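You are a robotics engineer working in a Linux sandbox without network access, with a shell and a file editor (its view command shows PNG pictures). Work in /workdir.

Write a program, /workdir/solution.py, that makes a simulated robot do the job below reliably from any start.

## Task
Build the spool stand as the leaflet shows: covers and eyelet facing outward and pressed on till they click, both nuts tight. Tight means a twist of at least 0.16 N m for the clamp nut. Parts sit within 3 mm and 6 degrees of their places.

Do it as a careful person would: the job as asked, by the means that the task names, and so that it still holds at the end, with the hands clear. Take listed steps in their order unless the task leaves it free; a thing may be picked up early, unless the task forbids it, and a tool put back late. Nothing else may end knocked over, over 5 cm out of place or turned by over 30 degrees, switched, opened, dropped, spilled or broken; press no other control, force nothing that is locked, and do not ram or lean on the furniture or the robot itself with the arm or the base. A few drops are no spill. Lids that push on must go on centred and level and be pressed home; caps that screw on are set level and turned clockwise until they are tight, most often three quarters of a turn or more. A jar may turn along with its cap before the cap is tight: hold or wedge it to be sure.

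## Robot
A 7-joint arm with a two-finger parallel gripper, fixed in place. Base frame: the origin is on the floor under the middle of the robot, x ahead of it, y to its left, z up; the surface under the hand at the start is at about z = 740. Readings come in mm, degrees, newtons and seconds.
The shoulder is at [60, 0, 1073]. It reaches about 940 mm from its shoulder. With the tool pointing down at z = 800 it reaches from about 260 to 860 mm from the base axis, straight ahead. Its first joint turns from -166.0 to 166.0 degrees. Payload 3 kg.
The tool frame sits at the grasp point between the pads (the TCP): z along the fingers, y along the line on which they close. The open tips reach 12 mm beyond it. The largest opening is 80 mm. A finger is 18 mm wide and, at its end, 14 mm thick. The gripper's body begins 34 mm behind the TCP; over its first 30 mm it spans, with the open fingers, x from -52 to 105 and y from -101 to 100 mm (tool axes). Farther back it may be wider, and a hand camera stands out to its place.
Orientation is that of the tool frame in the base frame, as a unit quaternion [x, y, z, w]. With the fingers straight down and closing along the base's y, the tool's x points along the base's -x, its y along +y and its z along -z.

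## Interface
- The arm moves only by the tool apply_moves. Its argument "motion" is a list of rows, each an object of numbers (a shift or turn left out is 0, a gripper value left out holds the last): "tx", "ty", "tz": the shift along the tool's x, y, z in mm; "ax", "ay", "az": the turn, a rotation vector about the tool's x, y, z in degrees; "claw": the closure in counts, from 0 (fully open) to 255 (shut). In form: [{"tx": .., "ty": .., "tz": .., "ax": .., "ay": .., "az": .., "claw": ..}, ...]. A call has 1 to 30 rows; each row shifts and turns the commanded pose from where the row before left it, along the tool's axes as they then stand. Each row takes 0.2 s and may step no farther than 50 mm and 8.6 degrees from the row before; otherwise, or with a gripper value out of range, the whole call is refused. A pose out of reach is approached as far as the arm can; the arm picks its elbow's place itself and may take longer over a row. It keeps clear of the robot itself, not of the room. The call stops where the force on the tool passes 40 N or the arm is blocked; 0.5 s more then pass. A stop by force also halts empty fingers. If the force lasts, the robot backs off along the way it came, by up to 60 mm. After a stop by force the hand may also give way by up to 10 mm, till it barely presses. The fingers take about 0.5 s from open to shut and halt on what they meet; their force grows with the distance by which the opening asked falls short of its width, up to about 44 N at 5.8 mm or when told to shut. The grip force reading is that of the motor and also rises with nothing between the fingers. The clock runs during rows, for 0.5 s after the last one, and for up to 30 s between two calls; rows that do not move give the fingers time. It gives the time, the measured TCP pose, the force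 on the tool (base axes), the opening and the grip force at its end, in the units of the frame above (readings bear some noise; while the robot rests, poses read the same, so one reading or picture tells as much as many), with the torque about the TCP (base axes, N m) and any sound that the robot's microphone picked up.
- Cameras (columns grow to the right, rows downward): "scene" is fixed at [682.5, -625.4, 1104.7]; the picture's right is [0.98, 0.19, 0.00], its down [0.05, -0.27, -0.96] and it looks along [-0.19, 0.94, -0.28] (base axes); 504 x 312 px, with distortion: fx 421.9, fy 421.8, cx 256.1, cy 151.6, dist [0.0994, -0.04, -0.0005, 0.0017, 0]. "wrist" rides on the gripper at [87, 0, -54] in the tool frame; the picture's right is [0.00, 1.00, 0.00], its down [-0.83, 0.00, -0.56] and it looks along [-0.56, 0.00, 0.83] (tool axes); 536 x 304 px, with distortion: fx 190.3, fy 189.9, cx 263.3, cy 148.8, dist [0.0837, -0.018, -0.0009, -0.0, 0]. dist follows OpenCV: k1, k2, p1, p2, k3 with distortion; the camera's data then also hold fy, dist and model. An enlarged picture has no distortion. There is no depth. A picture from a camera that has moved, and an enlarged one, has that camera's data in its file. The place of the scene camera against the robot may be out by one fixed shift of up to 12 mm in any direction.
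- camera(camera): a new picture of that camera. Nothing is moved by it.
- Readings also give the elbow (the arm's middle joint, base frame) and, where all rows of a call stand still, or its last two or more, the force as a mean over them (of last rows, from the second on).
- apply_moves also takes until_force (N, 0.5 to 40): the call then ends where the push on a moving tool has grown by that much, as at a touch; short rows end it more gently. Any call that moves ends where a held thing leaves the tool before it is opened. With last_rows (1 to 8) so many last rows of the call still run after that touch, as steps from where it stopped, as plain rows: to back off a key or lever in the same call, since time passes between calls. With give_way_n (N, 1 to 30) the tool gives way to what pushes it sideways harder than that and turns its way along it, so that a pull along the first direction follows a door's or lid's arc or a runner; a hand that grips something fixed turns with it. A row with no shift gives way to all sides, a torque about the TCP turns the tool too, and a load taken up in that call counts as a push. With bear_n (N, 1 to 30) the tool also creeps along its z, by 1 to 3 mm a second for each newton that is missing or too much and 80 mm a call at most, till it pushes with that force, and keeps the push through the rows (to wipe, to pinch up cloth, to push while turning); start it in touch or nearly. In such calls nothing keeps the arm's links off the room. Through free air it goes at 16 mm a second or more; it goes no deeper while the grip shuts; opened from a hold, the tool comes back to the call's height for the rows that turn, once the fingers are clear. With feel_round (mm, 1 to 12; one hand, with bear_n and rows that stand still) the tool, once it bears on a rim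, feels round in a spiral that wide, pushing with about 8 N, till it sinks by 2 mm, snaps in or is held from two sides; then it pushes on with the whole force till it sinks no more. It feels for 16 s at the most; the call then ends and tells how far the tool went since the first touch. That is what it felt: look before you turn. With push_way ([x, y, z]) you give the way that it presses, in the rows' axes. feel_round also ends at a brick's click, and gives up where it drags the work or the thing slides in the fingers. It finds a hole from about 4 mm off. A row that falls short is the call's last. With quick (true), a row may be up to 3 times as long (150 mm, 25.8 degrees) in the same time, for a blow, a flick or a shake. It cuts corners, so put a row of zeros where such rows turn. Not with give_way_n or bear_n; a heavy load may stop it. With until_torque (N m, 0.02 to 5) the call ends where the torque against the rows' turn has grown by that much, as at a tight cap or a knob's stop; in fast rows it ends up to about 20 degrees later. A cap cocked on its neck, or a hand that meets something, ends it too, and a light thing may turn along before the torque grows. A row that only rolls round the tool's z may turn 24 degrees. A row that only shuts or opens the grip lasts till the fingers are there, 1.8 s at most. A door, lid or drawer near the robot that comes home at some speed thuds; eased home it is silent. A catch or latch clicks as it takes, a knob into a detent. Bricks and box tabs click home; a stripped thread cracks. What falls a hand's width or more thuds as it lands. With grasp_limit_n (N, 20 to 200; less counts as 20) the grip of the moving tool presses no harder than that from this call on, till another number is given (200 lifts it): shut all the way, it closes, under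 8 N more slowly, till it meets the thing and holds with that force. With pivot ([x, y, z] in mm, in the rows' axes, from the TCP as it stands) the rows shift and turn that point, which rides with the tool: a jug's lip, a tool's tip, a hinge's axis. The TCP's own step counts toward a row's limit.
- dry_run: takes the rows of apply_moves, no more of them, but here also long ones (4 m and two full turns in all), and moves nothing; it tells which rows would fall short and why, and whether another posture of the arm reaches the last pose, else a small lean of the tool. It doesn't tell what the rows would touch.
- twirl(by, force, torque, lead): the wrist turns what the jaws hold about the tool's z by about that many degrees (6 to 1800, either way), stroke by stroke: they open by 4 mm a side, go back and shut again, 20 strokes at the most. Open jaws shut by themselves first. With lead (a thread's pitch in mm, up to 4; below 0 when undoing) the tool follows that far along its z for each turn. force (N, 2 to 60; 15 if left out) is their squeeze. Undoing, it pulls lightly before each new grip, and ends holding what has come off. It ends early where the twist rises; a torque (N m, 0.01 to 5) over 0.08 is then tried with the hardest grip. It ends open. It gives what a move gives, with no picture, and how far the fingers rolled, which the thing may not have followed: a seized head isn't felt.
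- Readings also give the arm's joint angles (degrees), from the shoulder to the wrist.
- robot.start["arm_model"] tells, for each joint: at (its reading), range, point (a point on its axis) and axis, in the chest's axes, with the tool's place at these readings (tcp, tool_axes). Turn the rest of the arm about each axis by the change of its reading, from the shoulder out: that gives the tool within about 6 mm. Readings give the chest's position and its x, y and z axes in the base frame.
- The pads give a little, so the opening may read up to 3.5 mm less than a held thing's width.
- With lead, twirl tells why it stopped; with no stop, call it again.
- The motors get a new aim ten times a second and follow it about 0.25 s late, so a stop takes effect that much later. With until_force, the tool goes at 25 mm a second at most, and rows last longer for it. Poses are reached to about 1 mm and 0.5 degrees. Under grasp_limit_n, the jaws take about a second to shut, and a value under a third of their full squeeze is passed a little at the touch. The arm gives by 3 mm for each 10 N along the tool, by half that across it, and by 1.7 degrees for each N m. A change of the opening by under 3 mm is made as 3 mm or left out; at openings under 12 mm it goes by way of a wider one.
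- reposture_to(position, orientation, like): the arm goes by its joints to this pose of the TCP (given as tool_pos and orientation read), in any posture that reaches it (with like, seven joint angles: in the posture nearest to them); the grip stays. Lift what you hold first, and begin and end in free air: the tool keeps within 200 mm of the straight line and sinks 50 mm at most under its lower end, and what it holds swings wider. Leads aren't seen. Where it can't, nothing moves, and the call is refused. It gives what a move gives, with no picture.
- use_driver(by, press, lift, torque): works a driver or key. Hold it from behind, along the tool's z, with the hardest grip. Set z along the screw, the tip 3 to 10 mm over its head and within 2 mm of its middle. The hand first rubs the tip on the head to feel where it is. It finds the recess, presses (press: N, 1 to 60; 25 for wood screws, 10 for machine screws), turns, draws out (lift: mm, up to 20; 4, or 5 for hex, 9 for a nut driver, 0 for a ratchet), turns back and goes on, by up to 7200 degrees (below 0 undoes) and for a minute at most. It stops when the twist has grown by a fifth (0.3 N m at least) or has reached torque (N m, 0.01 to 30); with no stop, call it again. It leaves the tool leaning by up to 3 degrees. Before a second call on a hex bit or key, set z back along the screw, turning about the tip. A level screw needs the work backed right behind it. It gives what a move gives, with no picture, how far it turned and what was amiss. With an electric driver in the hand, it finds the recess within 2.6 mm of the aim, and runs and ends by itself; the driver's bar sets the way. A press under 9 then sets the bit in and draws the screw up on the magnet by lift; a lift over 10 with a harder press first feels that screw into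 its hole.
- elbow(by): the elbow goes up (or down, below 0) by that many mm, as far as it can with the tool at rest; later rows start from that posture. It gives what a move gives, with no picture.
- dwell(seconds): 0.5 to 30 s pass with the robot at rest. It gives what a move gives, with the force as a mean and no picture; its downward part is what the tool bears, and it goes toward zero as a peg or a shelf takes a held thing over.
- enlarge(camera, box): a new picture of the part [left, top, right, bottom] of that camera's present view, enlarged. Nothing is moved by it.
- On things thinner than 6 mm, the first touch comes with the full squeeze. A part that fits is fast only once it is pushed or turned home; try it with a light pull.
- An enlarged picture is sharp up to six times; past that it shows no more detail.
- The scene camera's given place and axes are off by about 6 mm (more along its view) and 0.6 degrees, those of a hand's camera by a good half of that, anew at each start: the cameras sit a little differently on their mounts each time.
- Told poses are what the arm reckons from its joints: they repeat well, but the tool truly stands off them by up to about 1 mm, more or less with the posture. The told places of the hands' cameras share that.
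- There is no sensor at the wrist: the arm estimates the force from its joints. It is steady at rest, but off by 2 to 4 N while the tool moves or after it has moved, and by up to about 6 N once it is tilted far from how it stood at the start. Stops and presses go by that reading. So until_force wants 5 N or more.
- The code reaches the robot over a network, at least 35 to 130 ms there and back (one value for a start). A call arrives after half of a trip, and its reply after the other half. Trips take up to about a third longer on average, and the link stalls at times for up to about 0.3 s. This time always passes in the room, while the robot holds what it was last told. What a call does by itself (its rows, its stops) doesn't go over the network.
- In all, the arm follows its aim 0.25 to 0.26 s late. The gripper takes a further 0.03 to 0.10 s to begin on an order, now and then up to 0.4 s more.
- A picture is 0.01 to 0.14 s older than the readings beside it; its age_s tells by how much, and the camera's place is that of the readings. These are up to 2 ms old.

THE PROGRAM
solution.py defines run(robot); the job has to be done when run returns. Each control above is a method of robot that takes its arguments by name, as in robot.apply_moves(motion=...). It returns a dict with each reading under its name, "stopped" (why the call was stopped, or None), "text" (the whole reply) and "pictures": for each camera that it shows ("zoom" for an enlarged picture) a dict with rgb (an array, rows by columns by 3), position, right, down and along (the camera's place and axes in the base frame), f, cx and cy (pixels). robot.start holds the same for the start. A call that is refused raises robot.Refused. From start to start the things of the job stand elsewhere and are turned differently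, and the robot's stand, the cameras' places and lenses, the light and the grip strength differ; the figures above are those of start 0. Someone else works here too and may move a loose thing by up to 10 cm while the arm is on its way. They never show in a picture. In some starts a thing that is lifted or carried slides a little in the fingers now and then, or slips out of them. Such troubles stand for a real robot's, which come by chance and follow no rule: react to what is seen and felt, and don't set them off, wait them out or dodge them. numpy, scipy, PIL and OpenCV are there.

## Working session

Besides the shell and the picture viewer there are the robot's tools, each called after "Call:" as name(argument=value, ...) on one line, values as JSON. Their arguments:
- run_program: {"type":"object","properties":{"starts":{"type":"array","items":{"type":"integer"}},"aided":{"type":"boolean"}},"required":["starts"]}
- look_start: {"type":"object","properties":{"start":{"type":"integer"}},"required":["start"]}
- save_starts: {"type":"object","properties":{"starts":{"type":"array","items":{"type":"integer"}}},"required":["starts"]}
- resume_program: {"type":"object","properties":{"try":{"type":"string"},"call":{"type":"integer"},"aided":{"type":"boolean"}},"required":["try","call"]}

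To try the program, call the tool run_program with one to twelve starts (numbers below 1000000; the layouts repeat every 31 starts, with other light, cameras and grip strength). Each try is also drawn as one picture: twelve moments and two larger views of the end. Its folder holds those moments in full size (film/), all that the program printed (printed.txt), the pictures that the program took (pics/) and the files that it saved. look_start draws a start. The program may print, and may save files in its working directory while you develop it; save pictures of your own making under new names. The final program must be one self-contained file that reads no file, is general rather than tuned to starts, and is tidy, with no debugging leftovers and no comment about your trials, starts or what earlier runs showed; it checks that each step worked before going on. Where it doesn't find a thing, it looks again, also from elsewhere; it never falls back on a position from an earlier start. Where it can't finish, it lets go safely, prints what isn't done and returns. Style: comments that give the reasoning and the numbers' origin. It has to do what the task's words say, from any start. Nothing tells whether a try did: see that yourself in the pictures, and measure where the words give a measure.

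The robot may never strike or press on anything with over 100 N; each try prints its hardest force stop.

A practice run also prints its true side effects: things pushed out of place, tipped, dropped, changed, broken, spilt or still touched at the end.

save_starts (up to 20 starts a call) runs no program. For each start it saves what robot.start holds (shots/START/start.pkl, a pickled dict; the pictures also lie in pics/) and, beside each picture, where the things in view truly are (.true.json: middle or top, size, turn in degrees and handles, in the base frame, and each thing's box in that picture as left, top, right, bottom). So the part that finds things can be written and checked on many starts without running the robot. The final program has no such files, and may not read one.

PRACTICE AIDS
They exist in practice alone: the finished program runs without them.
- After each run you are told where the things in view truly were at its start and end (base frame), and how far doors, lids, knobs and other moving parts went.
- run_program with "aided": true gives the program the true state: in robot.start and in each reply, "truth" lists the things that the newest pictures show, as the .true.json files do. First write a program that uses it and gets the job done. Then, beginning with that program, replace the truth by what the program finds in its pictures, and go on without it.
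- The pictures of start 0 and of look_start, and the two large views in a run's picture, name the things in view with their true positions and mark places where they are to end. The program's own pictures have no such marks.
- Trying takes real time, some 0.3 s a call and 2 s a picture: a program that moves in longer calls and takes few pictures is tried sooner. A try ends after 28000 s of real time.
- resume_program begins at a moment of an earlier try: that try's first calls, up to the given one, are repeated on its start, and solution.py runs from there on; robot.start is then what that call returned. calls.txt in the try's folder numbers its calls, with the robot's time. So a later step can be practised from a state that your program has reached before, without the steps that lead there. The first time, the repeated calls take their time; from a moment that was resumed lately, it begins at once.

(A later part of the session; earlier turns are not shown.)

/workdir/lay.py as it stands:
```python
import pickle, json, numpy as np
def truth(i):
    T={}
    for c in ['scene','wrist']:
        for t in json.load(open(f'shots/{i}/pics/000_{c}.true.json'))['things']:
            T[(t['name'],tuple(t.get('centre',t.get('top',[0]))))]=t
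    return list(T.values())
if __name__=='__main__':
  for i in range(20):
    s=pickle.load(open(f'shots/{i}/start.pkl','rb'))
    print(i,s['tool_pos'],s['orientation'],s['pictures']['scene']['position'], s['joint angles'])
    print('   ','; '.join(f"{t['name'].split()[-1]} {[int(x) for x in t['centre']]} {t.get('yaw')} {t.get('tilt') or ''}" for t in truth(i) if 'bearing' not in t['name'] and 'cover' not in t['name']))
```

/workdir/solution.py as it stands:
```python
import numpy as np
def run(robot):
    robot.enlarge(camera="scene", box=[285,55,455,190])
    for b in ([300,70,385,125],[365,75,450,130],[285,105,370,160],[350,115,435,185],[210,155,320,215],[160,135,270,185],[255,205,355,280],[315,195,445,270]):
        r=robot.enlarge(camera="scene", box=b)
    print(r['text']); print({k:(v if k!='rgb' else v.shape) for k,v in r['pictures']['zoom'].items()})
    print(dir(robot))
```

```bash
mkdir -p /workdir/dev && cd /workdir/dev && cat > x_lib.py <<'E'
import numpy as np, cv2, pickle
from scipy.spatial.transform import Rotation as Rot
def rotz(a): return Rot.from_euler('z',a,degrees=True).as_matrix()
DOWN=np.diag([-1.,1,-1])
def unit(v):
    v=np.asarray(v,float); return v/np.linalg.norm(v)
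class Arm:
    def __init__(s,robot):
        s.robot=robot; s.take(robot.start)
    def take(s,r):
        s.r=r
        if 'tool_pos' in r:
            s.p=np.array(r['tool_pos'],float); s.R=Rot.from_quat(r['orientation']).as_matrix()
        return r
    def rows(s,p,R,step=45,turn=8,p0=None,R0=None):
        p0=s.p if p0 is None else p0; R0=s.R if R0 is None else R0
        rv=Rot.from_matrix(R0.T@R).as_rotvec(degrees=True); d=np.asarray(p,float)-p0
        n=int(max(1,np.ceil(np.linalg.norm(d)/step),np.ceil(np.linalg.norm(rv)/turn)))
        out=[]
        for i in range(n):
            Ri=R0@Rot.from_rotvec(rv*i/n,degrees=True).as_matrix()
            t=Ri.T@d/n
            out.append(dict(tx=t[0],ty=t[1],tz=t[2],ax=rv[0]/n,ay=rv[1]/n,az=rv[2]/n))
        return [{k:float(v) for k,v in r.items()} for r in out]
    def go(s,p,R=None,step=45,turn=8,claw=None,**kw):
        R=s.R if R is None else R
        rows=s.rows(p,R,step,turn)
        if claw is not None: rows[0]['claw']=claw
        for i in range(0,len(rows),30):
            r=s.take(s.robot.apply_moves(motion=rows[i:i+30],**kw))
            if r['stopped']: print('STOP',r['stopped']); break
        return r
    def zoom(s,P,size):
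        pic=s.robot.camera(camera='wrist')['pictures']['wrist']
        return s.zoomp(pic,P,size)
    def zoomp(s,pic,P,size):
        d=np.asarray(P)-pic['position']; z=d@pic['along']
        u=pic['cx']+pic['f']*(d@pic['right'])/z; v=pic['cy']+pic['f']*(d@pic['down'])/z
        w=max(44.7,size/2*pic['f']/z); h=w*304/536
        return s.robot.enlarge(camera='wrist',box=[float(u-w),float(v-h),float(u+w),float(v+h)])['pictures']['zoom']
E
cat > e1.py <<'E'
def run(robot):
    a=Arm(robot)
    T=robot.start['truth']
    print(T if not isinstance(T,dict) else T.keys())
    # leaflet
    R=rotz(42)@DOWN@Rot.from_euler('y',-25,degrees=True).as_matrix()
    r=a.go([560,340,1000],R)
    print(r['text']); print(r.keys(), r['pictures'].keys())
    r=robot.camera(camera='wrist'); print(r['text'],r.keys())
    for x in range(130,400,80):
      for y in range(20,220,50):
        robot.enlarge(camera='wrist',box=[x,y,x+100,y+57])
E
cat x_lib.py e1.py > ../solution.py
```

```text
(no output)
```

Call:
run_program(starts=[0], aided=true)

```text
start 0: the program ran to its end; ended at 4 s after 18 calls; force stops 0; side effects: none; picture: runs/004_start0/film.png
truly, at the start (base frame, mm): spool stand base middle [524.0, 289.0, 767.0], turned -55.0 degrees; roller rail middle [425.0, 604.0, 756.0], turned 61.0 degrees; roller bearing middle [363.0, 364.0, 755.0], turned -46.0 degrees; roller bearing middle [325.0, 404.0, 755.0], turned -46.0 degrees; roller rail middle [833.0, 216.0, 754.0], turned -130.0 degrees; roller bearing middle [598.0, 108.0, 755.0], turned -38.0 degrees; roller bearing middle [642.0, 74.0, 755.0], turned -38.0 degrees; clamp bar middle [631.0, 3.0, 758.0], turned -38.0 degrees; filament guide middle [251.0, 391.0, 753.0], turned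 44.0 degrees; rail cover middle [351.0, 477.0, 760.0], turned -46.0 degrees; clamp nut middle [429.0, 408.0, 754.0], turned -157.0 degrees; rail cover middle [712.0, 108.0, 760.0], turned -38.0 degrees; clamp nut middle [770.0, 17.0, 754.0], turned 28.0 degrees; guide eyelet middle [283.0, 343.0, 756.0], turned 71.0 degrees; stand clamp board middle [700.0, 92.0, 748.0], turned -38.0 degrees
truly, at the end (base frame, mm): spool stand base middle [524.0, 289.0, 767.0], turned -55.0 degrees; roller rail middle [425.0, 604.0, 756.0], turned 61.0 degrees; roller bearing middle [363.0, 364.0, 755.0], turned -46.0 degrees; roller bearing middle [325.0, 404.0, 755.0], turned -46.0 degrees; roller rail middle [833.0, 216.0, 754.0], turned -130.0 degrees; roller bearing middle [598.0, 108.0, 755.0], turned -38.0 degrees; roller bearing middle [642.0, 74.0, 755.0], turned -38.0 degrees; clamp bar middle [631.0, 3.0, 758.0], turned -38.0 degrees; filament guide middle [251.0, 391.0, 753.0], turned 44.0 degrees; rail cover middle [351.0, 477.0, 760.0], turned -46.0 degrees; clamp nut middle [429.0, 408.0, 754.0], turned -157.0 degrees; rail cover middle [712.0, 108.0, 760.0], turned -38.0 degrees; clamp nut middle [770.0, 17.0, 754.0], turned 28.0 degrees; guide eyelet middle [283.0, 343.0, 756.0], turned 71.0 degrees; spool stand leaflet middle [720.0, 512.0, 873.0], turned -41.0 degrees; stand rail board middle [337.0, 463.0, 748.0], turned -46.0 degrees
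2.0, 7.0], 'yaw': -46.0, 'tilt': 0, 'foot_top_z': [752.0, 759.0]}, {'name': 'roller bearing', 'centre': [325.0, 404.0, 755.0], 'size': [22.0, 22.0, 7.0], 'yaw': -46.0, 'tilt': 0, 'foot_top_z': [752.0, 759.0]}, {'name': 'roller rail', 'centre': [833.0, 216.0, 754.0], 'size': [114.0, 48.0, 18.0], 'yaw': -130.0, 'tilt': 5, 'foot_top_z': [740.0, 769.0]}, {'name': 'roller bearing', 'centre': [598.0, 108.0, 755.0], 'size': [22.0, 22.0, 7.0], 'yaw': -38.0, 'tilt': 0, 'foot_top_z': [752.0, 759.0]}, {'name': 'roller bearing', 'centre': [642.0, 74.0, 755.0], 'size': [22.0, 22.0, 7.0], 'yaw': -38.0, 'tilt': 0, 'foot_top_z': [752.0, 759.0]}, {'name': 'clamp bar', 'centre': [631.0, 3.0, 758.0], 'size': [158.0, 16.0, 8.0], 'yaw': -38.0, 'tilt': 0, 'foot_top_z': [754.0, 762.0]}, {'name': 'filament guide', 'centre': [251.0, 391.0, 753.0], 'size': [24.0, 57.0, 10.0], 'yaw': 44.0, 'tilt': 0, 'foot_top_z': [748.0, 758.0]}, {'name': 'rail cover', 'centre': [351.0, 477.0, 760.0], 'size': [114.0, 36.0, 8.0], 'yaw': -46.0, 'tilt': 0, 'foot_top_z': [756.0, 764.0]}, {'name': 'clamp nut', 'centre': [429.0, 408.0, 754.0], 'size': [24.0, 24.0, 13.0], 'yaw': -157.0, 'tilt': 0, 'foot_top_z': [748.0, 761.0]}, {'name': 'rail cover', 'centre': [712.0, 108.0, 760.0], 'size': [114.0, 36.0, 8.0], 'yaw': -38.0, 'tilt': 0, 'foot_top_z': [756.0, 764.0]}, {'name': 'clamp nut', 'centre': [770.0, 17.0, 754.0], 'size': [24.0, 24.0, 13.0], 'yaw': 28.0, 'tilt': 0, 'foot_top_z': [748.0, 761.0]}, {'name': 'guide eyelet', 'centre': [283.0, 343.0, 756.0], 'size': [16.0, 16.0, 16.0], 'yaw': 71.0, 'tilt': 0, 'foot_top_z': [748.0, 764.0]}, {'name': 'stand clamp board', 'centre': [700.0, 92.0, 748.0], 'size': [260.0, 300.0, 17.0], 'yaw': -38.0, 'tilt': 0, 'foot_top_z': [740.0, 757.0]}]
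t: 2.0
tool_pos: [559.9, 339.9, 1000.4]
orientation: [-0.352, 0.911, 0.078, 0.2]
ft_force: [0.7, -1.5, -1.7]
wrist_torque: [0.34, 0.1, 0.2]
opening: 79.9
grasp_force: 0.1
joint angles: [25.6, 6.5, 8.8, 130.7, 7.8, 18.4, -14.9]
elbow: [160.1, 62.0, 1378.1]
joints allow a turn about the tool's z of: [140.0, -200.0]
chest position: [0.0, -0.1, 1073.0]
chest axes: [[1.0, 0.0, 0.0], [0.0, 1.0, 0.0], [0.0, 0.0, 1.0]]
dict_keys(['stopped', 'text', 't', 'tool_pos', 'orientation', 'ft_force', 'wrist_torque', 'opening', 'grasp_force', 'joint angles', 'elbow', "joints allow a turn about the tool's z of", 'chest position', 'chest axes', 'truth', 'pictures']) dict_keys([])
taken dict_keys(['stopped', 'text', 'taken', 'truth', 'pictures'])
```

```bash
cd /workdir; cat > mont.py <<'E'
import sys,glob
from PIL import Image, ImageDraw
def mont(fs,cols=3,out='/workdir/pics/a.png',scale=1):
    ims=[Image.open(f).convert('RGB') for f in fs]
    ims=[i.resize((int(i.width*scale),int(i.height*scale)),Image.LANCZOS) if scale!=1 else i for i in ims]
    w=max(i.width for i in ims);h=max(i.height for i in ims)
    W=Image.new('RGB',(w*cols,h*((len(ims)+cols-1)//cols)))
    for k,(i,f) in enumerate(zip(ims,fs)):
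        ImageDraw.Draw(i).text((2,2),f.split('/')[-1][:-4],fill=(255,255,0))
        W.paste(i,((k%cols)*w,(k//cols)*h))
    W.save(out)
if __name__=='__main__':
    cols=int(sys.argv[1]); sc=float(sys.argv[2]); mont(sys.argv[3:],cols,scale=sc)
E
python3 mont.py 4 0.9 runs/004_start0/pics/*[1-9]_*.png runs/004_start0/pics/010*.png
```

```text
(no output)
```

View /workdir/pics/a.png

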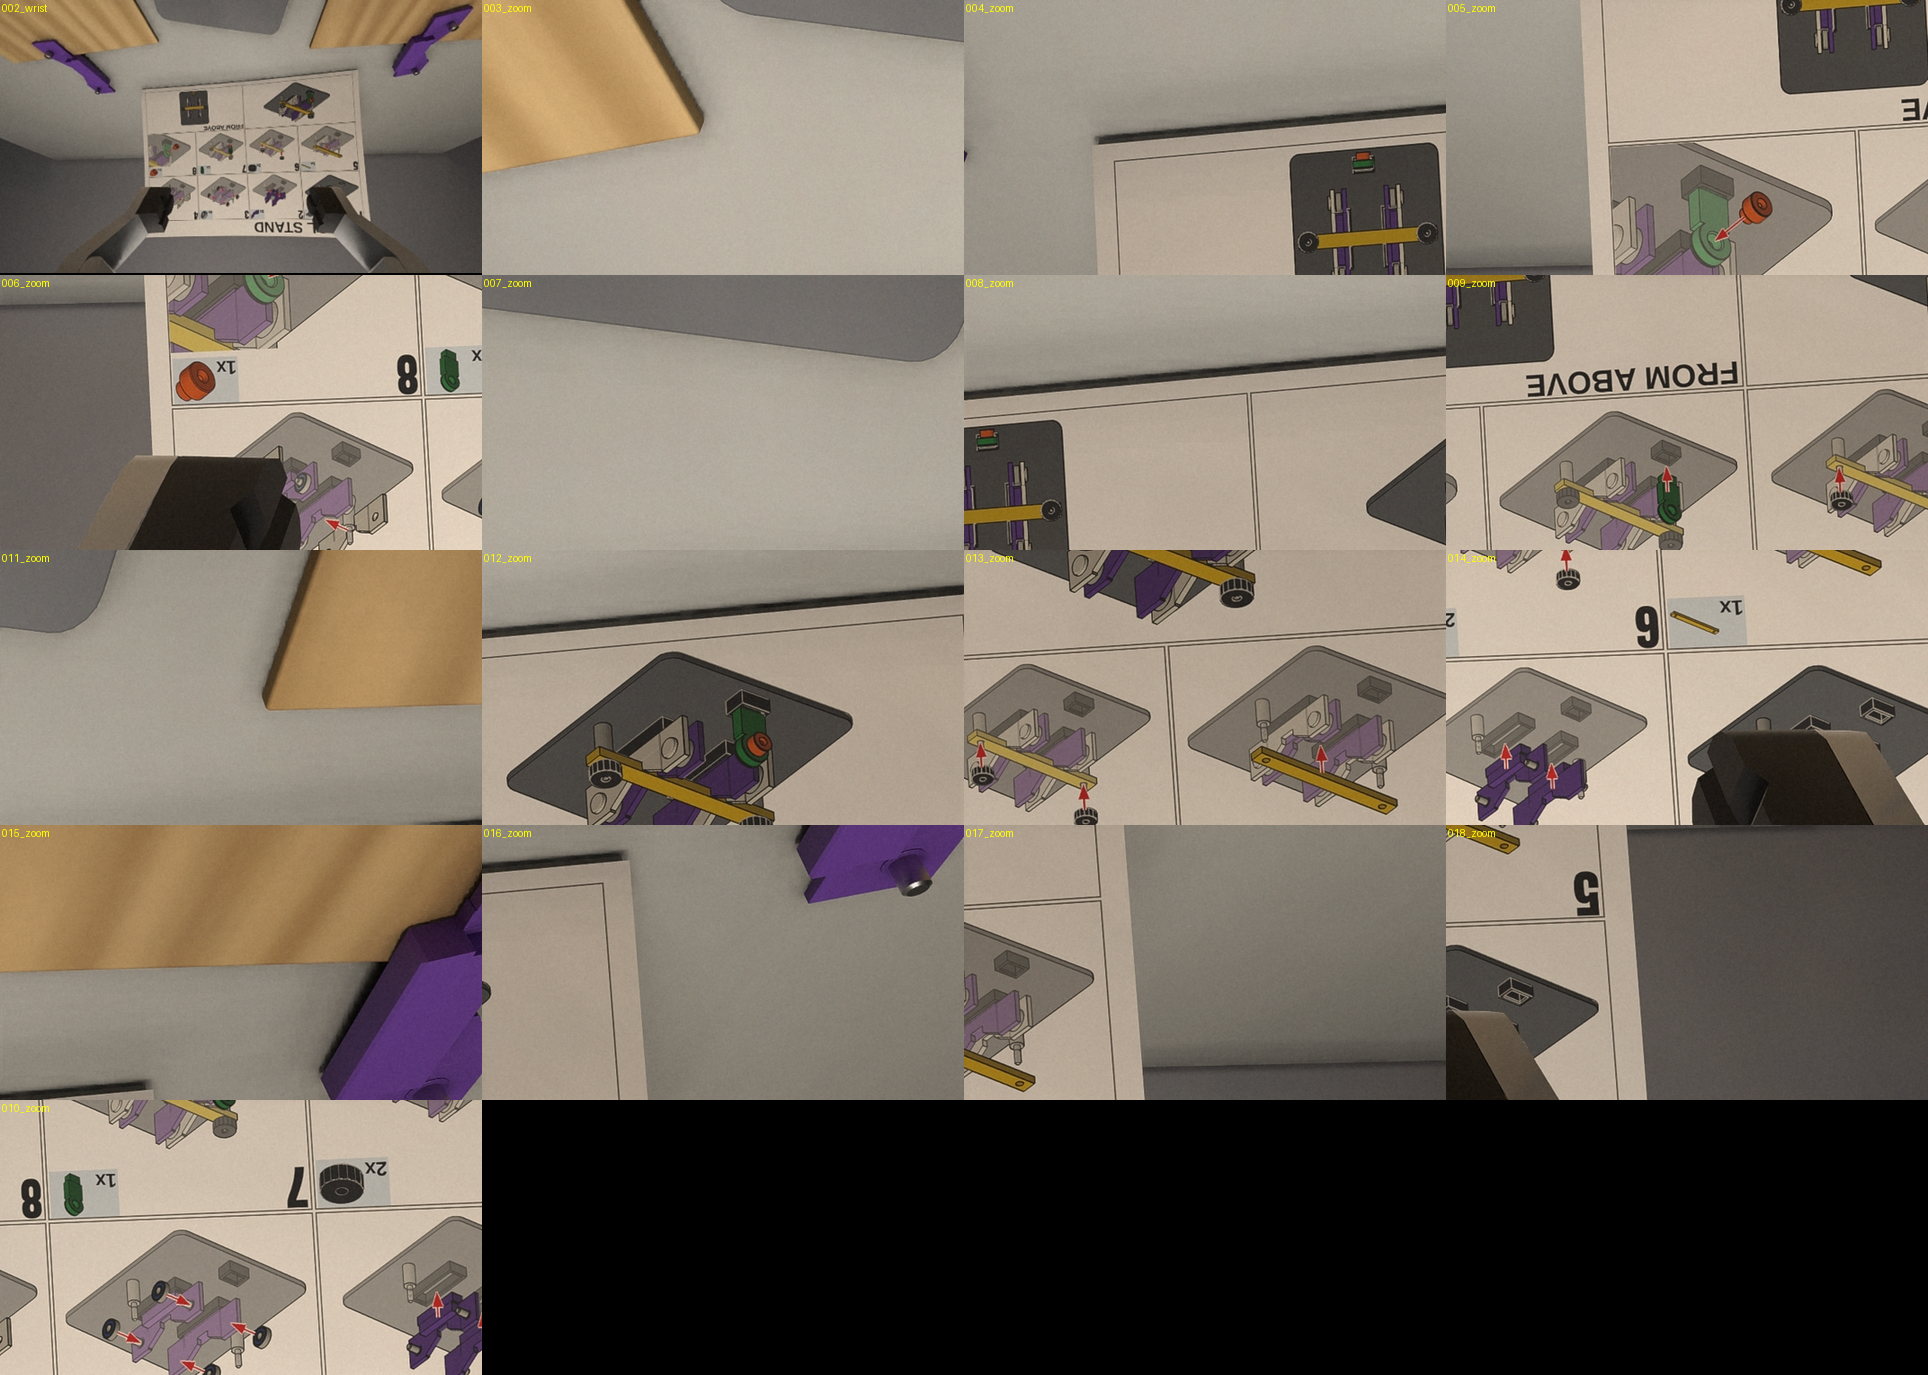

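```bash
cd /workdir/dev; cat > e1.py <<'E'
def look(a,P,yaw,dist,pitch=0,size=150):
    R=rotz(yaw)@DOWN@Rot.from_euler('y',pitch,degrees=True).as_matrix()
    cam=np.array([87,0,-54.]); ax=unit([-.56,0,.83])
    p=np.asarray(P)-R@(cam+ax*dist)
    r=a.go(p,R)
    if np.linalg.norm(a.p-p)>3: print('short',p,a.p)
    return a.zoom(P,size)
def run(robot):
    a=Arm(robot)
    R=rotz(49)@DOWN@Rot.from_euler('y',-35,degrees=True).as_matrix()
    r=a.go([620,400,1010],R)
    r=robot.camera(camera='wrist')
    print([t for t in r['truth'] if 'leaf' in t['name']])
    for y in range(20,220,45):
      for x in range(110,400,70):
        robot.enlarge(camera='wrist',box=[x,y,x+100,y+57])
    a.go([500,300,1000],rotz(35)@DOWN)
    B=[524,289,765]
    look(a,B,35,230,30,330)
    look(a,B,35,230,0,230)
    look(a,B,-55,230,0,230)
    look(a,B,125,230,0,230)
    a.go([500,300,1000],rotz(35)@DOWN)
    for P,sz in (([425,604,756],170),([351,477,760],170),([251,391,753],90),([283,343,756],60),([325,404,755],60),([429,408,754],60)):
        for yaw,pitch in ((60,30),(60,-10),(-30,0)):
            look(a,P,yaw,200,pitch,sz)
E
cat x_lib.py e1.py > ../solution.py
```

```text
(no output)
```

Call:
run_program(starts=[0], aided=true)

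```text
start 0: the program ran to its end; ended at 74 s after 95 calls; force stops 0; side effects: none; picture: runs/005_start0/film.png
truly, at the start (base frame, mm): spool stand base middle [524.0, 289.0, 767.0], turned -55.0 degrees; roller rail middle [425.0, 604.0, 756.0], turned 61.0 degrees; roller bearing middle [363.0, 364.0, 755.0], turned -46.0 degrees; roller bearing middle [325.0, 404.0, 755.0], turned -46.0 degrees; roller rail middle [833.0, 216.0, 754.0], turned -130.0 degrees; roller bearing middle [598.0, 108.0, 755.0], turned -38.0 degrees; roller bearing middle [642.0, 74.0, 755.0], turned -38.0 degrees; clamp bar middle [631.0, 3.0, 758.0], turned -38.0 degrees; filament guide middle [251.0, 391.0, 753.0], turned 44.0 degrees; rail cover middle [351.0, 477.0, 760.0], turned -46.0 degrees; clamp nut middle [429.0, 408.0, 754.0], turned -157.0 degrees; rail cover middle [712.0, 108.0, 760.0], turned -38.0 degrees; clamp nut middle [770.0, 17.0, 754.0], turned 28.0 degrees; guide eyelet middle [283.0, 343.0, 756.0], turned 71.0 degrees; stand clamp board middle [700.0, 92.0, 748.0], turned -38.0 degrees
truly, at the end (base frame, mm): spool stand base middle [524.0, 289.0, 767.0], turned -55.0 degrees; roller rail middle [425.0, 604.0, 756.0], turned 61.0 degrees; roller bearing middle [363.0, 364.0, 755.0], turned -46.0 degrees; roller bearing middle [325.0, 404.0, 755.0], turned -46.0 degrees; roller rail middle [833.0, 216.0, 754.0], turned -130.0 degrees; roller bearing middle [598.0, 108.0, 755.0], turned -38.0 degrees; roller bearing middle [642.0, 74.0, 755.0], turned -38.0 degrees; clamp bar middle [631.0, 3.0, 758.0], turned -38.0 degrees; filament guide middle [251.0, 391.0, 753.0], turned 44.0 degrees; rail cover middle [351.0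, 477.0, 760.0], turned -46.0 degrees; clamp nut middle [429.0, 408.0, 754.0], turned -157.0 degrees; rail cover middle [712.0, 108.0, 760.0], turned -38.0 degrees; clamp nut middle [770.0, 17.0, 754.0], turned 28.0 degrees; guide eyelet middle [283.0, 343.0, 756.0], turned 71.0 degrees; stand rail board middle [337.0, 463.0, 748.0], turned -46.0 degrees; spool stand leaflet middle [720.0, 512.0, 873.0], turned -41.0 degrees
[{'name': 'spool stand leaflet', 'centre': [720.0, 512.0, 873.0], 'size': [420.0, 193.0, 265.0], 'yaw': -41.0, 'tilt': 0, 'foot_top_z': [740.0, 1005.0]}]
short [547.88332202 254.89108126 901.66182149] [521.2 291.9 902.1]
short [442.18341286 633.76254413 865.24561217] [449.1 588.1 883.7]
```

```bash
cd /workdir; ls runs/005_start0/pics/*.png | wc -l; python3 -c "
from PIL import Image
import glob
from mont import mont
fs=sorted(glob.glob('runs/005_start0/pics/*zoom.png'))
import cv2,numpy as np,json
# stitch leaflet zooms in a common pinhole
W=np.zeros((1400,2200,3),np.uint8)
for f in fs[:25]:
    j=json.load(open(f[:-3]+'json')); im=cv2.imread(f)
    s=1020/j['f']
    M=np.array([[s,0,1100-s*j['cx']],[0,s,720-s*j['cy']]])
    m=cv2.warpAffine(np.ones(im.shape[:2],np.uint8),M,(2200,1400),flags=0)
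    m=cv2.erode(m,np.ones((3,3),np.uint8))
    W[m>0]=cv2.warpAffine(im,M,(2200,1400),flags=cv2.INTER_CUBIC)[m>0]
cv2.imwrite('pics/leaf.png',W[::-1,::-1][100:1400,200:1950])
mont(fs[25:],3)
"
```

```text
72
```

View /workdir/pics/leaf.png

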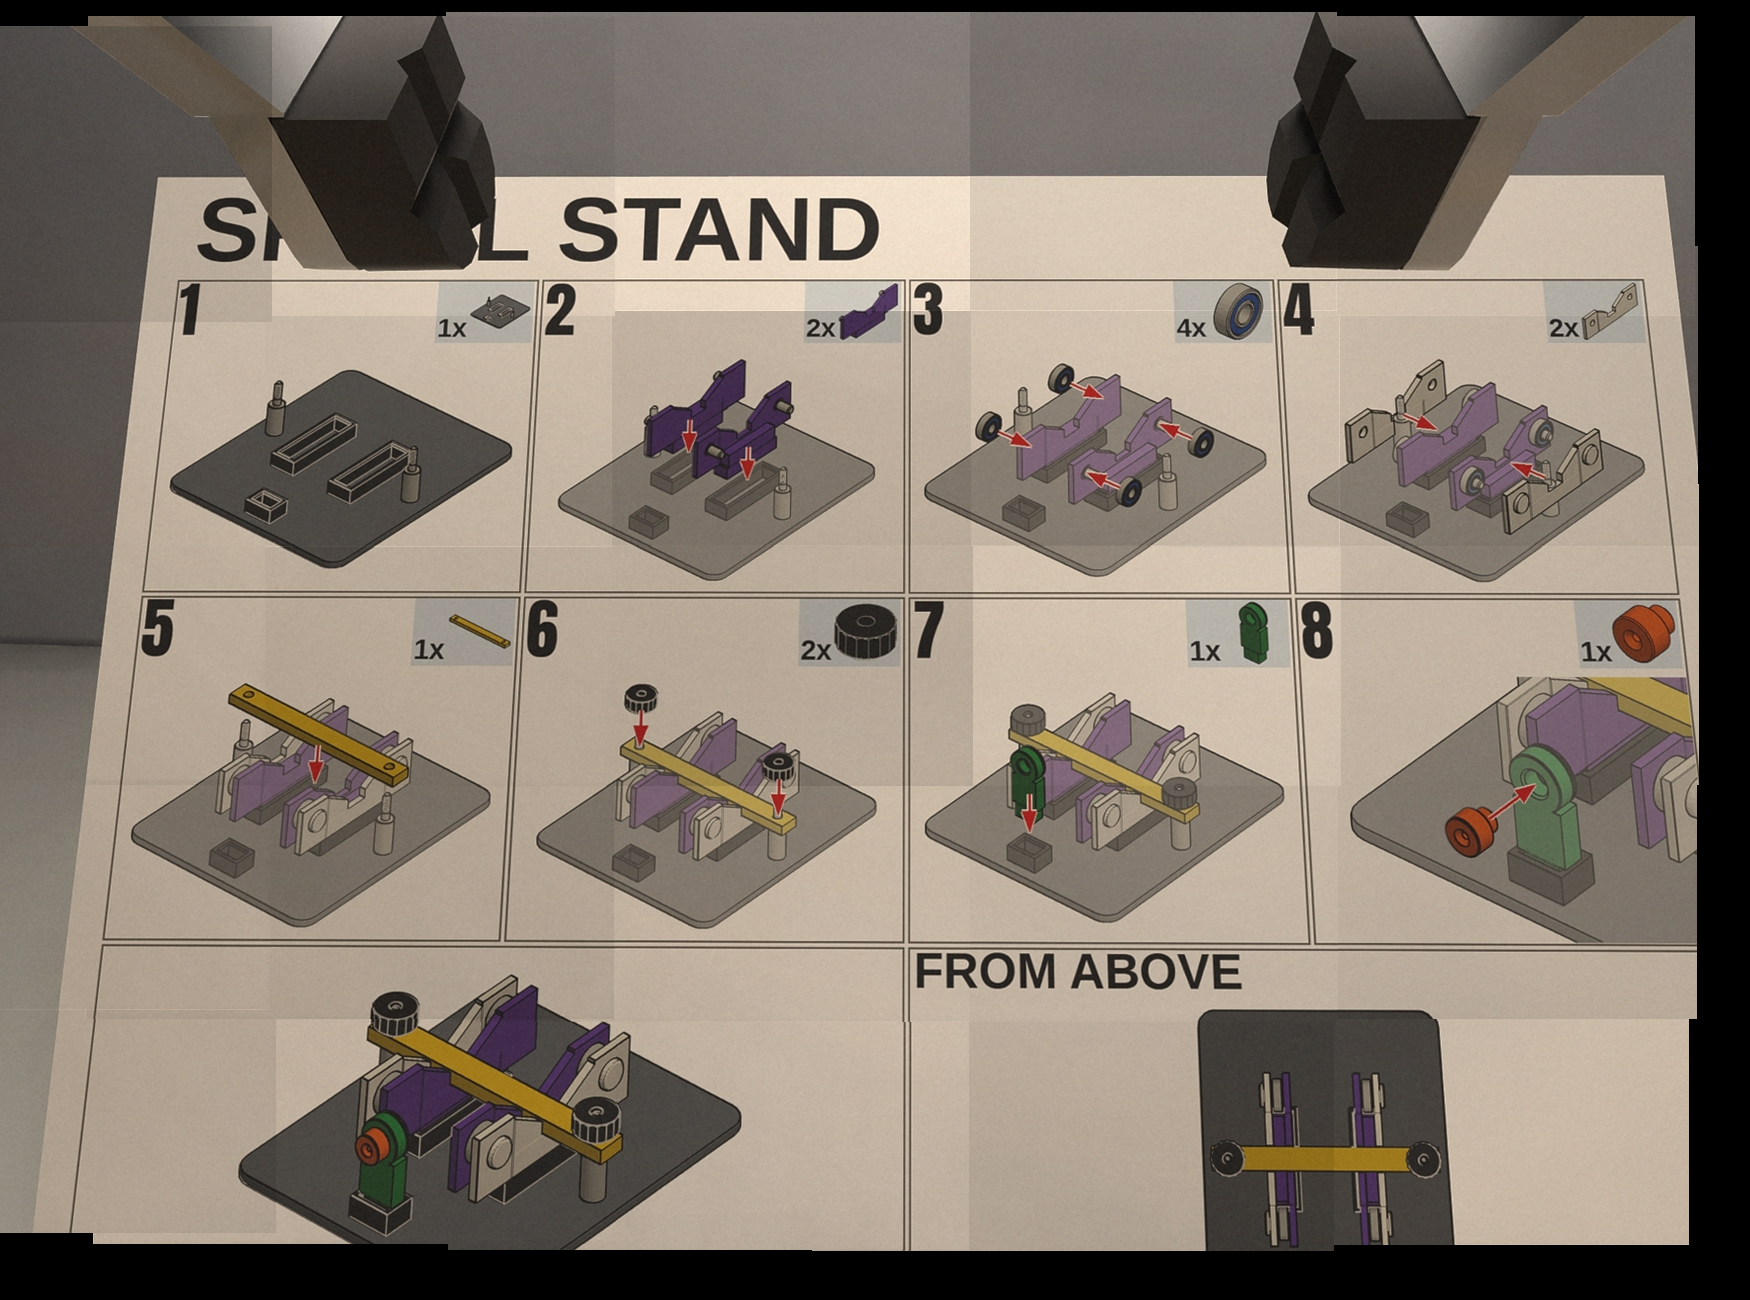

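View /workdir/pics/a.png

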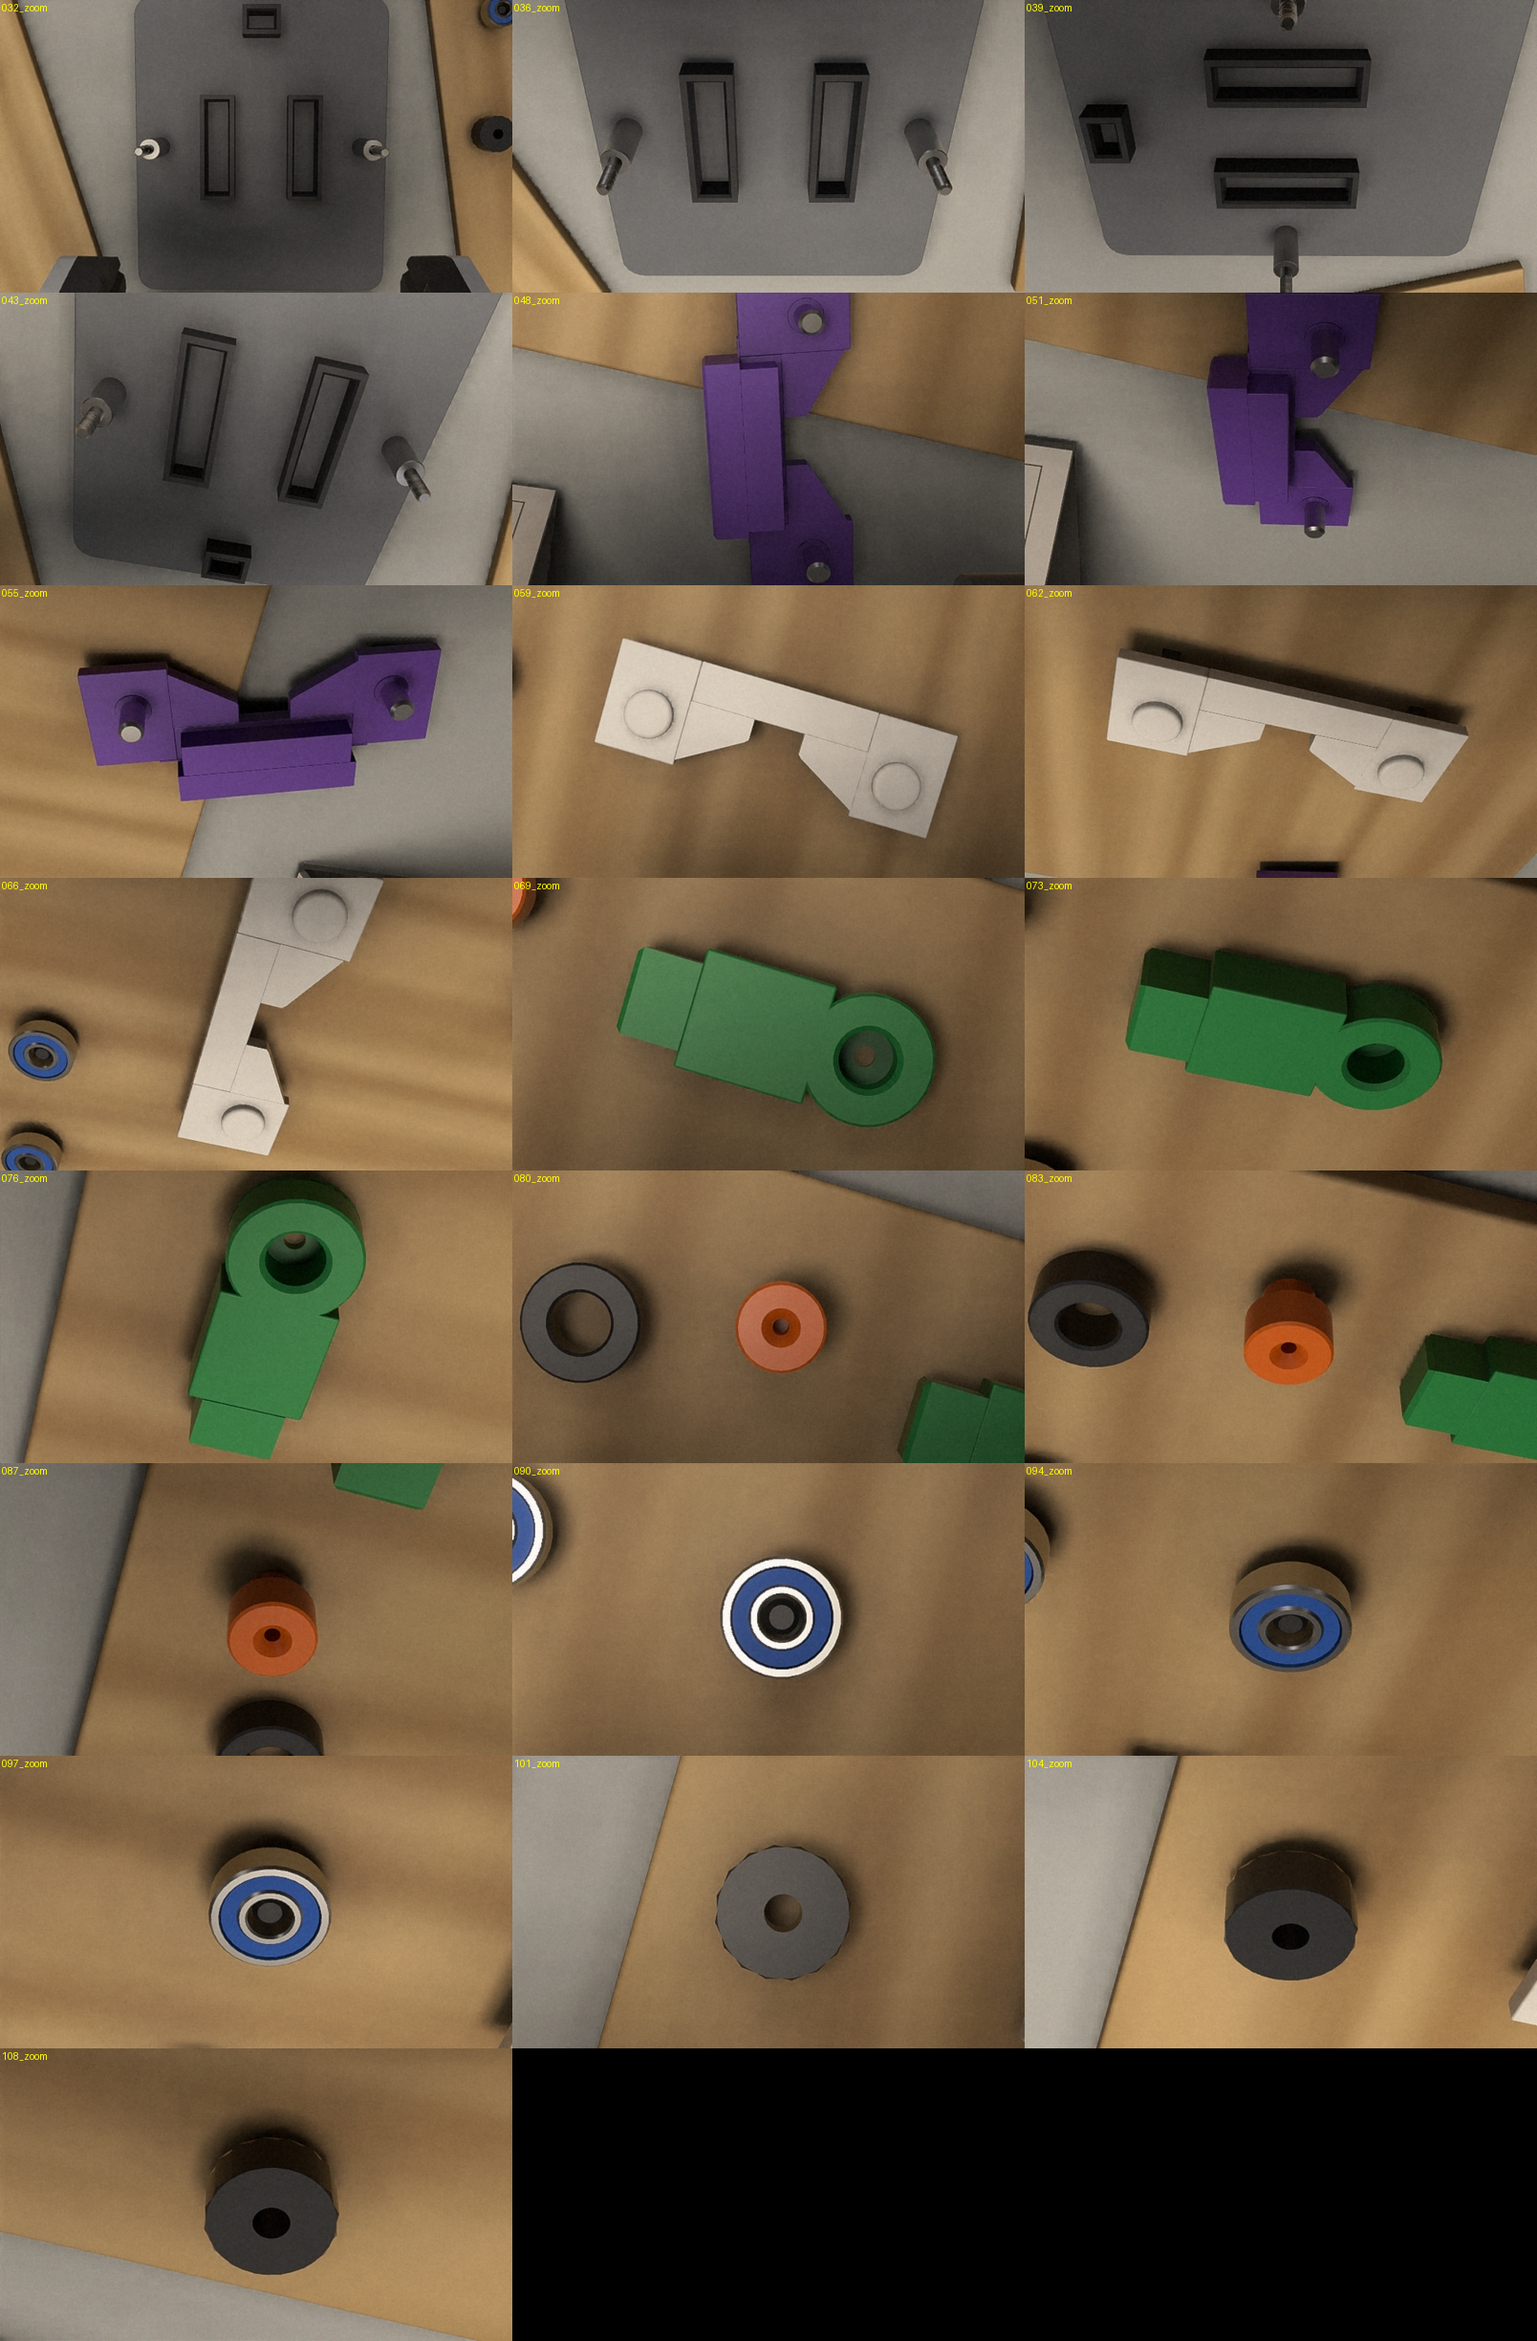

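```bash
cd /workdir/dev; cat > e1.py <<'E'
def look(a,P,yaw,dist,pitch=0,size=150,extra=()):
    R=rotz(yaw)@DOWN@Rot.from_euler('y',pitch,degrees=True).as_matrix()
    cam=np.array([87,0,-54.]); ax=unit([-.56,0,.83])
    p=np.asarray(P)-R@(cam+ax*dist)
    p[2]=max(p[2],815)
    r=a.go(p,R)
    if np.linalg.norm(a.p-p)>3: print('short',p,a.p)
    pic=a.robot.camera(camera='wrist')['pictures']['wrist']
    out=[a.zoomp(pic,P,size)]
    for Q,s in extra: out.append(a.zoomp(pic,Q,s))
    return out
def scene(a,P,size):
    pic=a.robot.start['pictures']['scene']
    d=np.asarray(P)-pic['position']; z=d@pic['along']
    u=pic['cx']+pic['f']*(d@pic['right'])/z; v=pic['cy']+pic['f']*(d@pic['down'])/z
    w=max(42,size/2*pic['f']/z); h=w*312/504
    return a.robot.enlarge(camera='scene',box=[float(u-w),float(v-h),float(u+w),float(v+h)])['pictures']['zoom']
def run(robot):
    a=Arm(robot); D={}
    C=robot.start['pictures']['scene']['position']
    P=np.array([600,100,960.]); d=P-C; az=np.degrees(np.arctan2(d[1],d[0]))
    el=np.degrees(np.arctan2(-d[2],np.hypot(d[0],d[1])))
    D['hand']=[]
    for roll in (0,90,180):
        R=rotz(az)@Rot.from_euler('y',el,degrees=True).as_matrix()@rotz(-roll)@DOWN
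        r=a.go(P,R,claw=0 if roll else 100); r=a.go(P,R)
        print(r['text'])
        D['hand'].append((a.p,a.R,r['opening'],scene(a,a.p-20*a.R[:,2],140),scene(a,a.p-60*a.R[:,2],330)))
    a.go([500,300,1000],rotz(35)@DOWN,claw=0)
    B=np.array([574,336,760]); RB=rotz(-129)
    D['base']=[]
    ex=[(B+RB@v,s) for v,s in (([28,0,0],130),([-28,0,0],130),([70,0,20],100),([-70,0,20],100),([0,-85,0],90))]
    for yaw,pitch in ((35,30),(35,-10),(-45,10),(110,10),(-100,10)):
        D['base']+=look(a,B,yaw,210,pitch,330,ex)
    a.go([500,300,1000],rotz(35)@DOWN)
    for n,P,sz in (('rail',[400,534,757],170),('cover',[345,479,760],170),('guide',[247,391,753],90),('eyelet',[243,348,756],70),('nut',[274,451,754],70)):
        D[n]=[]
        for yaw,pitch in ((45,30),(45,-20),(-45,-5),(135,-5)):
            D[n]+=look(a,P,yaw,170,pitch,sz)
    a.go([500,300,1000],rotz(35)@DOWN)
    for n,P,sz in (('bar',[639,-8,758],220),('bearing',[608,95,755],70)):
        D[n]=[]
        for yaw,pitch in ((45,30),(45,-20),(-45,-5)):
            D[n]+=look(a,P,yaw,170,pitch,sz)
    D['fingers']=[]
    for claw in (0,128,200,255):
        r=a.go(a.p,a.R,claw=claw); r=a.go(a.p,a.R)
        pic=a.robot.camera(camera='wrist')['pictures']['wrist']
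        D['fingers'].append((a.p,a.R,r['opening'],pic,a.zoomp(pic,a.p,r['opening']+60)))
    pickle.dump(D,open('meas.pkl','wb'))
E
cat x_lib.py e1.py > ../solution.py; cd ..; python3 -c "
from lay import truth
for t in truth(10): print(t['name'],t['centre'],t.get('yaw'))"
```

```text
spool stand base [574.0, 336.0, 767.0] -129.0
roller rail [400.0, 534.0, 757.0] -45.0
roller bearing [359.0, 366.0, 755.0] -45.0
roller bearing [320.0, 405.0, 755.0] -45.0
roller rail [782.0, 145.0, 757.0] -43.0
roller bearing [616.0, 99.0, 755.0] -43.0
roller bearing [656.0, 61.0, 755.0] -43.0
clamp bar [639.0, -8.0, 758.0] -43.0
filament guide [247.0, 391.0, 753.0] 45.0
rail cover [345.0, 480.0, 760.0] -45.0
clamp nut [274.0, 451.0, 754.0] -45.0
rail cover [730.0, 89.0, 760.0] -43.0
clamp nut [740.0, 14.0, 754.0] 172.0
guide eyelet [243.0, 348.0, 756.0] 43.0
stand rail board [331.0, 465.0, 748.0] -45.0
teal t-shirt [176.0, 709.0, 784.0] None
```

Call:
run_program(starts=[10])

```text
start 10: the program crashed; ended at 34 s after 57 calls; force stops 0; side effects: none; picture: runs/006_start10/film.png
truly, at the start (base frame, mm): spool stand base middle [574.0, 336.0, 767.0], turned -129.0 degrees; roller rail middle [400.0, 534.0, 757.0], turned -45.0 degrees; roller bearing middle [359.0, 366.0, 755.0], turned -45.0 degrees; roller bearing middle [320.0, 405.0, 755.0], turned -45.0 degrees; roller rail middle [782.0, 145.0, 757.0], turned -43.0 degrees; roller bearing middle [616.0, 99.0, 755.0], turned -43.0 degrees; roller bearing middle [656.0, 61.0, 755.0], turned -43.0 degrees; clamp bar middle [639.0, -8.0, 758.0], turned -43.0 degrees; filament guide middle [247.0, 391.0, 753.0], turned 45.0 degrees; rail cover middle [345.0, 480.0, 760.0], turned -45.0 degrees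; clamp nut middle [274.0, 451.0, 754.0], turned -45.0 degrees; rail cover middle [730.0, 89.0, 760.0], turned -43.0 degrees; clamp nut middle [740.0, 14.0, 754.0], turned 172.0 degrees; guide eyelet middle [243.0, 348.0, 756.0], turned 43.0 degrees; stand rail board middle [331.0, 465.0, 748.0], turned -45.0 degrees; teal t-shirt middle [176.0, 709.0, 784.0], its own corners (two of the hem, then the upper outer ends) [[248.0, 648.0, 743.0], [155.0, 703.0, 742.0], [324.0, 743.0, 752.0], [183.0, 618.0, 741.0]], the middle of its top edge [121.0, 810.0, 745.0], 12% lying open
truly, at the end (base frame, mm): spool stand base middle [574.0, 336.0, 767.0], turned -129.0 degrees; roller rail middle [400.0, 534.0, 757.0], turned -45.0 degrees; roller bearing middle [359.0, 366.0, 755.0], turned -45.0 degrees; roller bearing middle [320.0, 405.0, 755.0], turned -45.0 degrees; roller rail middle [782.0, 145.0, 757.0], turned -43.0 degrees; roller bearing middle [616.0, 99.0, 755.0], turned -43.0 degrees; roller bearing middle [656.0, 61.0, 755.0], turned -43.0 degrees; clamp bar middle [639.0, -8.0, 758.0], turned -43.0 degrees; filament guide middle [247.0, 391.0, 753.0], turned 45.0 degrees; rail cover middle [345.0, 480.0, 760.0], turned -45.0 degrees; clamp nut middle [274.0, 451.0, 754.0], turned -45.0 degrees; rail cover middle [730.0, 89.0, 760.0], turned -43.0 degrees; clamp nut middle [740.0, 14.0, 754.0], turned 172.0 degrees; guide eyelet middle [243.0, 348.0, 756.0], turned 43.0 degrees; spool stand leaflet middle [729.0, 533.0, 873.0], turned -47.0 degrees; stand rail board middle [331.0, 465.0, 748.0], turned -45.0 degrees
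t: 4.4
tool_pos: [599.7, 100.6, 960.1]
orientation: [0.846, -0.51, 0.131, 0.078]
ft_force: [-1.1, 1.3, -0.5]
wrist_torque: [-0.01, -0.13, 0.13]
opening: 49.0
grasp_force: 0.1
joint angles: [38.8, 7.9, -25.1, 128.7, -20.9, 41.7, -88.4]
elbow: [174.0, 46.1, 1376.0]
joints allow a turn about the tool's z of: [260.0, -120.0]
chest position: [-0.1, 0.0, 1072.9]
chest axes: [[1.0, 0.0, 0.0], [0.0, 1.0, 0.0], [0.0, 0.0, 1.0]]
t: 8.2
tool_pos: [600.0, 99.8, 959.8]
orientation: [-0.24, 0.959, -0.147, 0.037]
ft_force: [-1.7, 1.5, -0.7]
wrist_torque: [-0.16, -0.1, -0.01]
opening: 80.0
grasp_force: 0.0
joint angles: [47.9, 8.7, -34.4, 128.8, -18.4, 41.2, -0.6]
elbow: [172.2, 54.1, 1375.1]
joints allow a turn about the tool's z of: [170.0, -210.0]
chest position: [-0.1, 0.0, 1072.9]
chest axes: [[1.0, 0.0, 0.0], [0.0, 1.0, 0.0], [0.0, 0.0, 1.0]]
t: 12.0
tool_pos: [599.7, 100.0, 960.1]
orientation: [0.508, 0.847, -0.079, 0.133]
ft_force: [-1.5, 0.0, -0.8]
wrist_torque: [0.0, -0.19, 0.2]
opening: 80.0
grasp_force: 0.2
joint angles: [57.8, 9.8, -44.3, 129.1, -16.2, 40.6, 88.1]
elbow: [168.1, 63.9, 1373.9]
joints allow a turn about the tool's z of: [80.0, -300.0]
chest position: [-0.1, 0.0, 1072.9]
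chest axes: [[1.0, 0.0, 0.0], [0.0, 1.0, 0.0], [0.0, 0.0, 1.0]]
short [425.78354102 559.78354102 836.31896457] [561.1 337.1 903.5]
Traceback (most recent call last):
  File "solution.py", line 79, in run
    D[n]+=look(a,P,yaw,170,pitch,sz)
          ~~~~^^^^^^^^^^^^^^^^^^^^^^
  File "solution.py", line 49, in look
    out=[a.zoomp(pic,P,size)]
         ~~~~~~~^^^^^^^^^^^^
  File "solution.py", line 40, in zoomp
    return s.robot.enlarge(camera='wrist',box=[float(u-w),float(v-h),float(u+w),float(v+h)])['pictures']['zoom']
           ~~~~~~~~~~~~~~~^^^^^^^^^^^^^^^^^^^^^^^^^^^^^^^^^^^^^^^^^^^^^^^^^^^^^^^^^^^^^^^^^^
Refused: -47.18362843283924 is not a number from 0 to 536
```

```bash
cd /workdir; python3 mont.py 2 1.5 $(ls runs/006_start10/pics/*zoom.png | head -6); cat runs/006_start10/calls.txt | head -20
```

```text
1 3.7 s apply_moves
2 4.4 s apply_moves
3 4.5 s enlarge
4 4.5 s enlarge
5 7.5 s apply_moves
6 8.2 s apply_moves
7 8.3 s enlarge
8 8.3 s enlarge
9 11.3 s apply_moves
10 12.0 s apply_moves
11 12.1 s enlarge
12 12.1 s enlarge
13 15.2 s apply_moves
14 16.6 s apply_moves
15 16.7 s camera
16 16.7 s enlarge
17 16.8 s enlarge
18 16.8 s enlarge
19 16.9 s enlarge
20 16.9 s enlarge
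```

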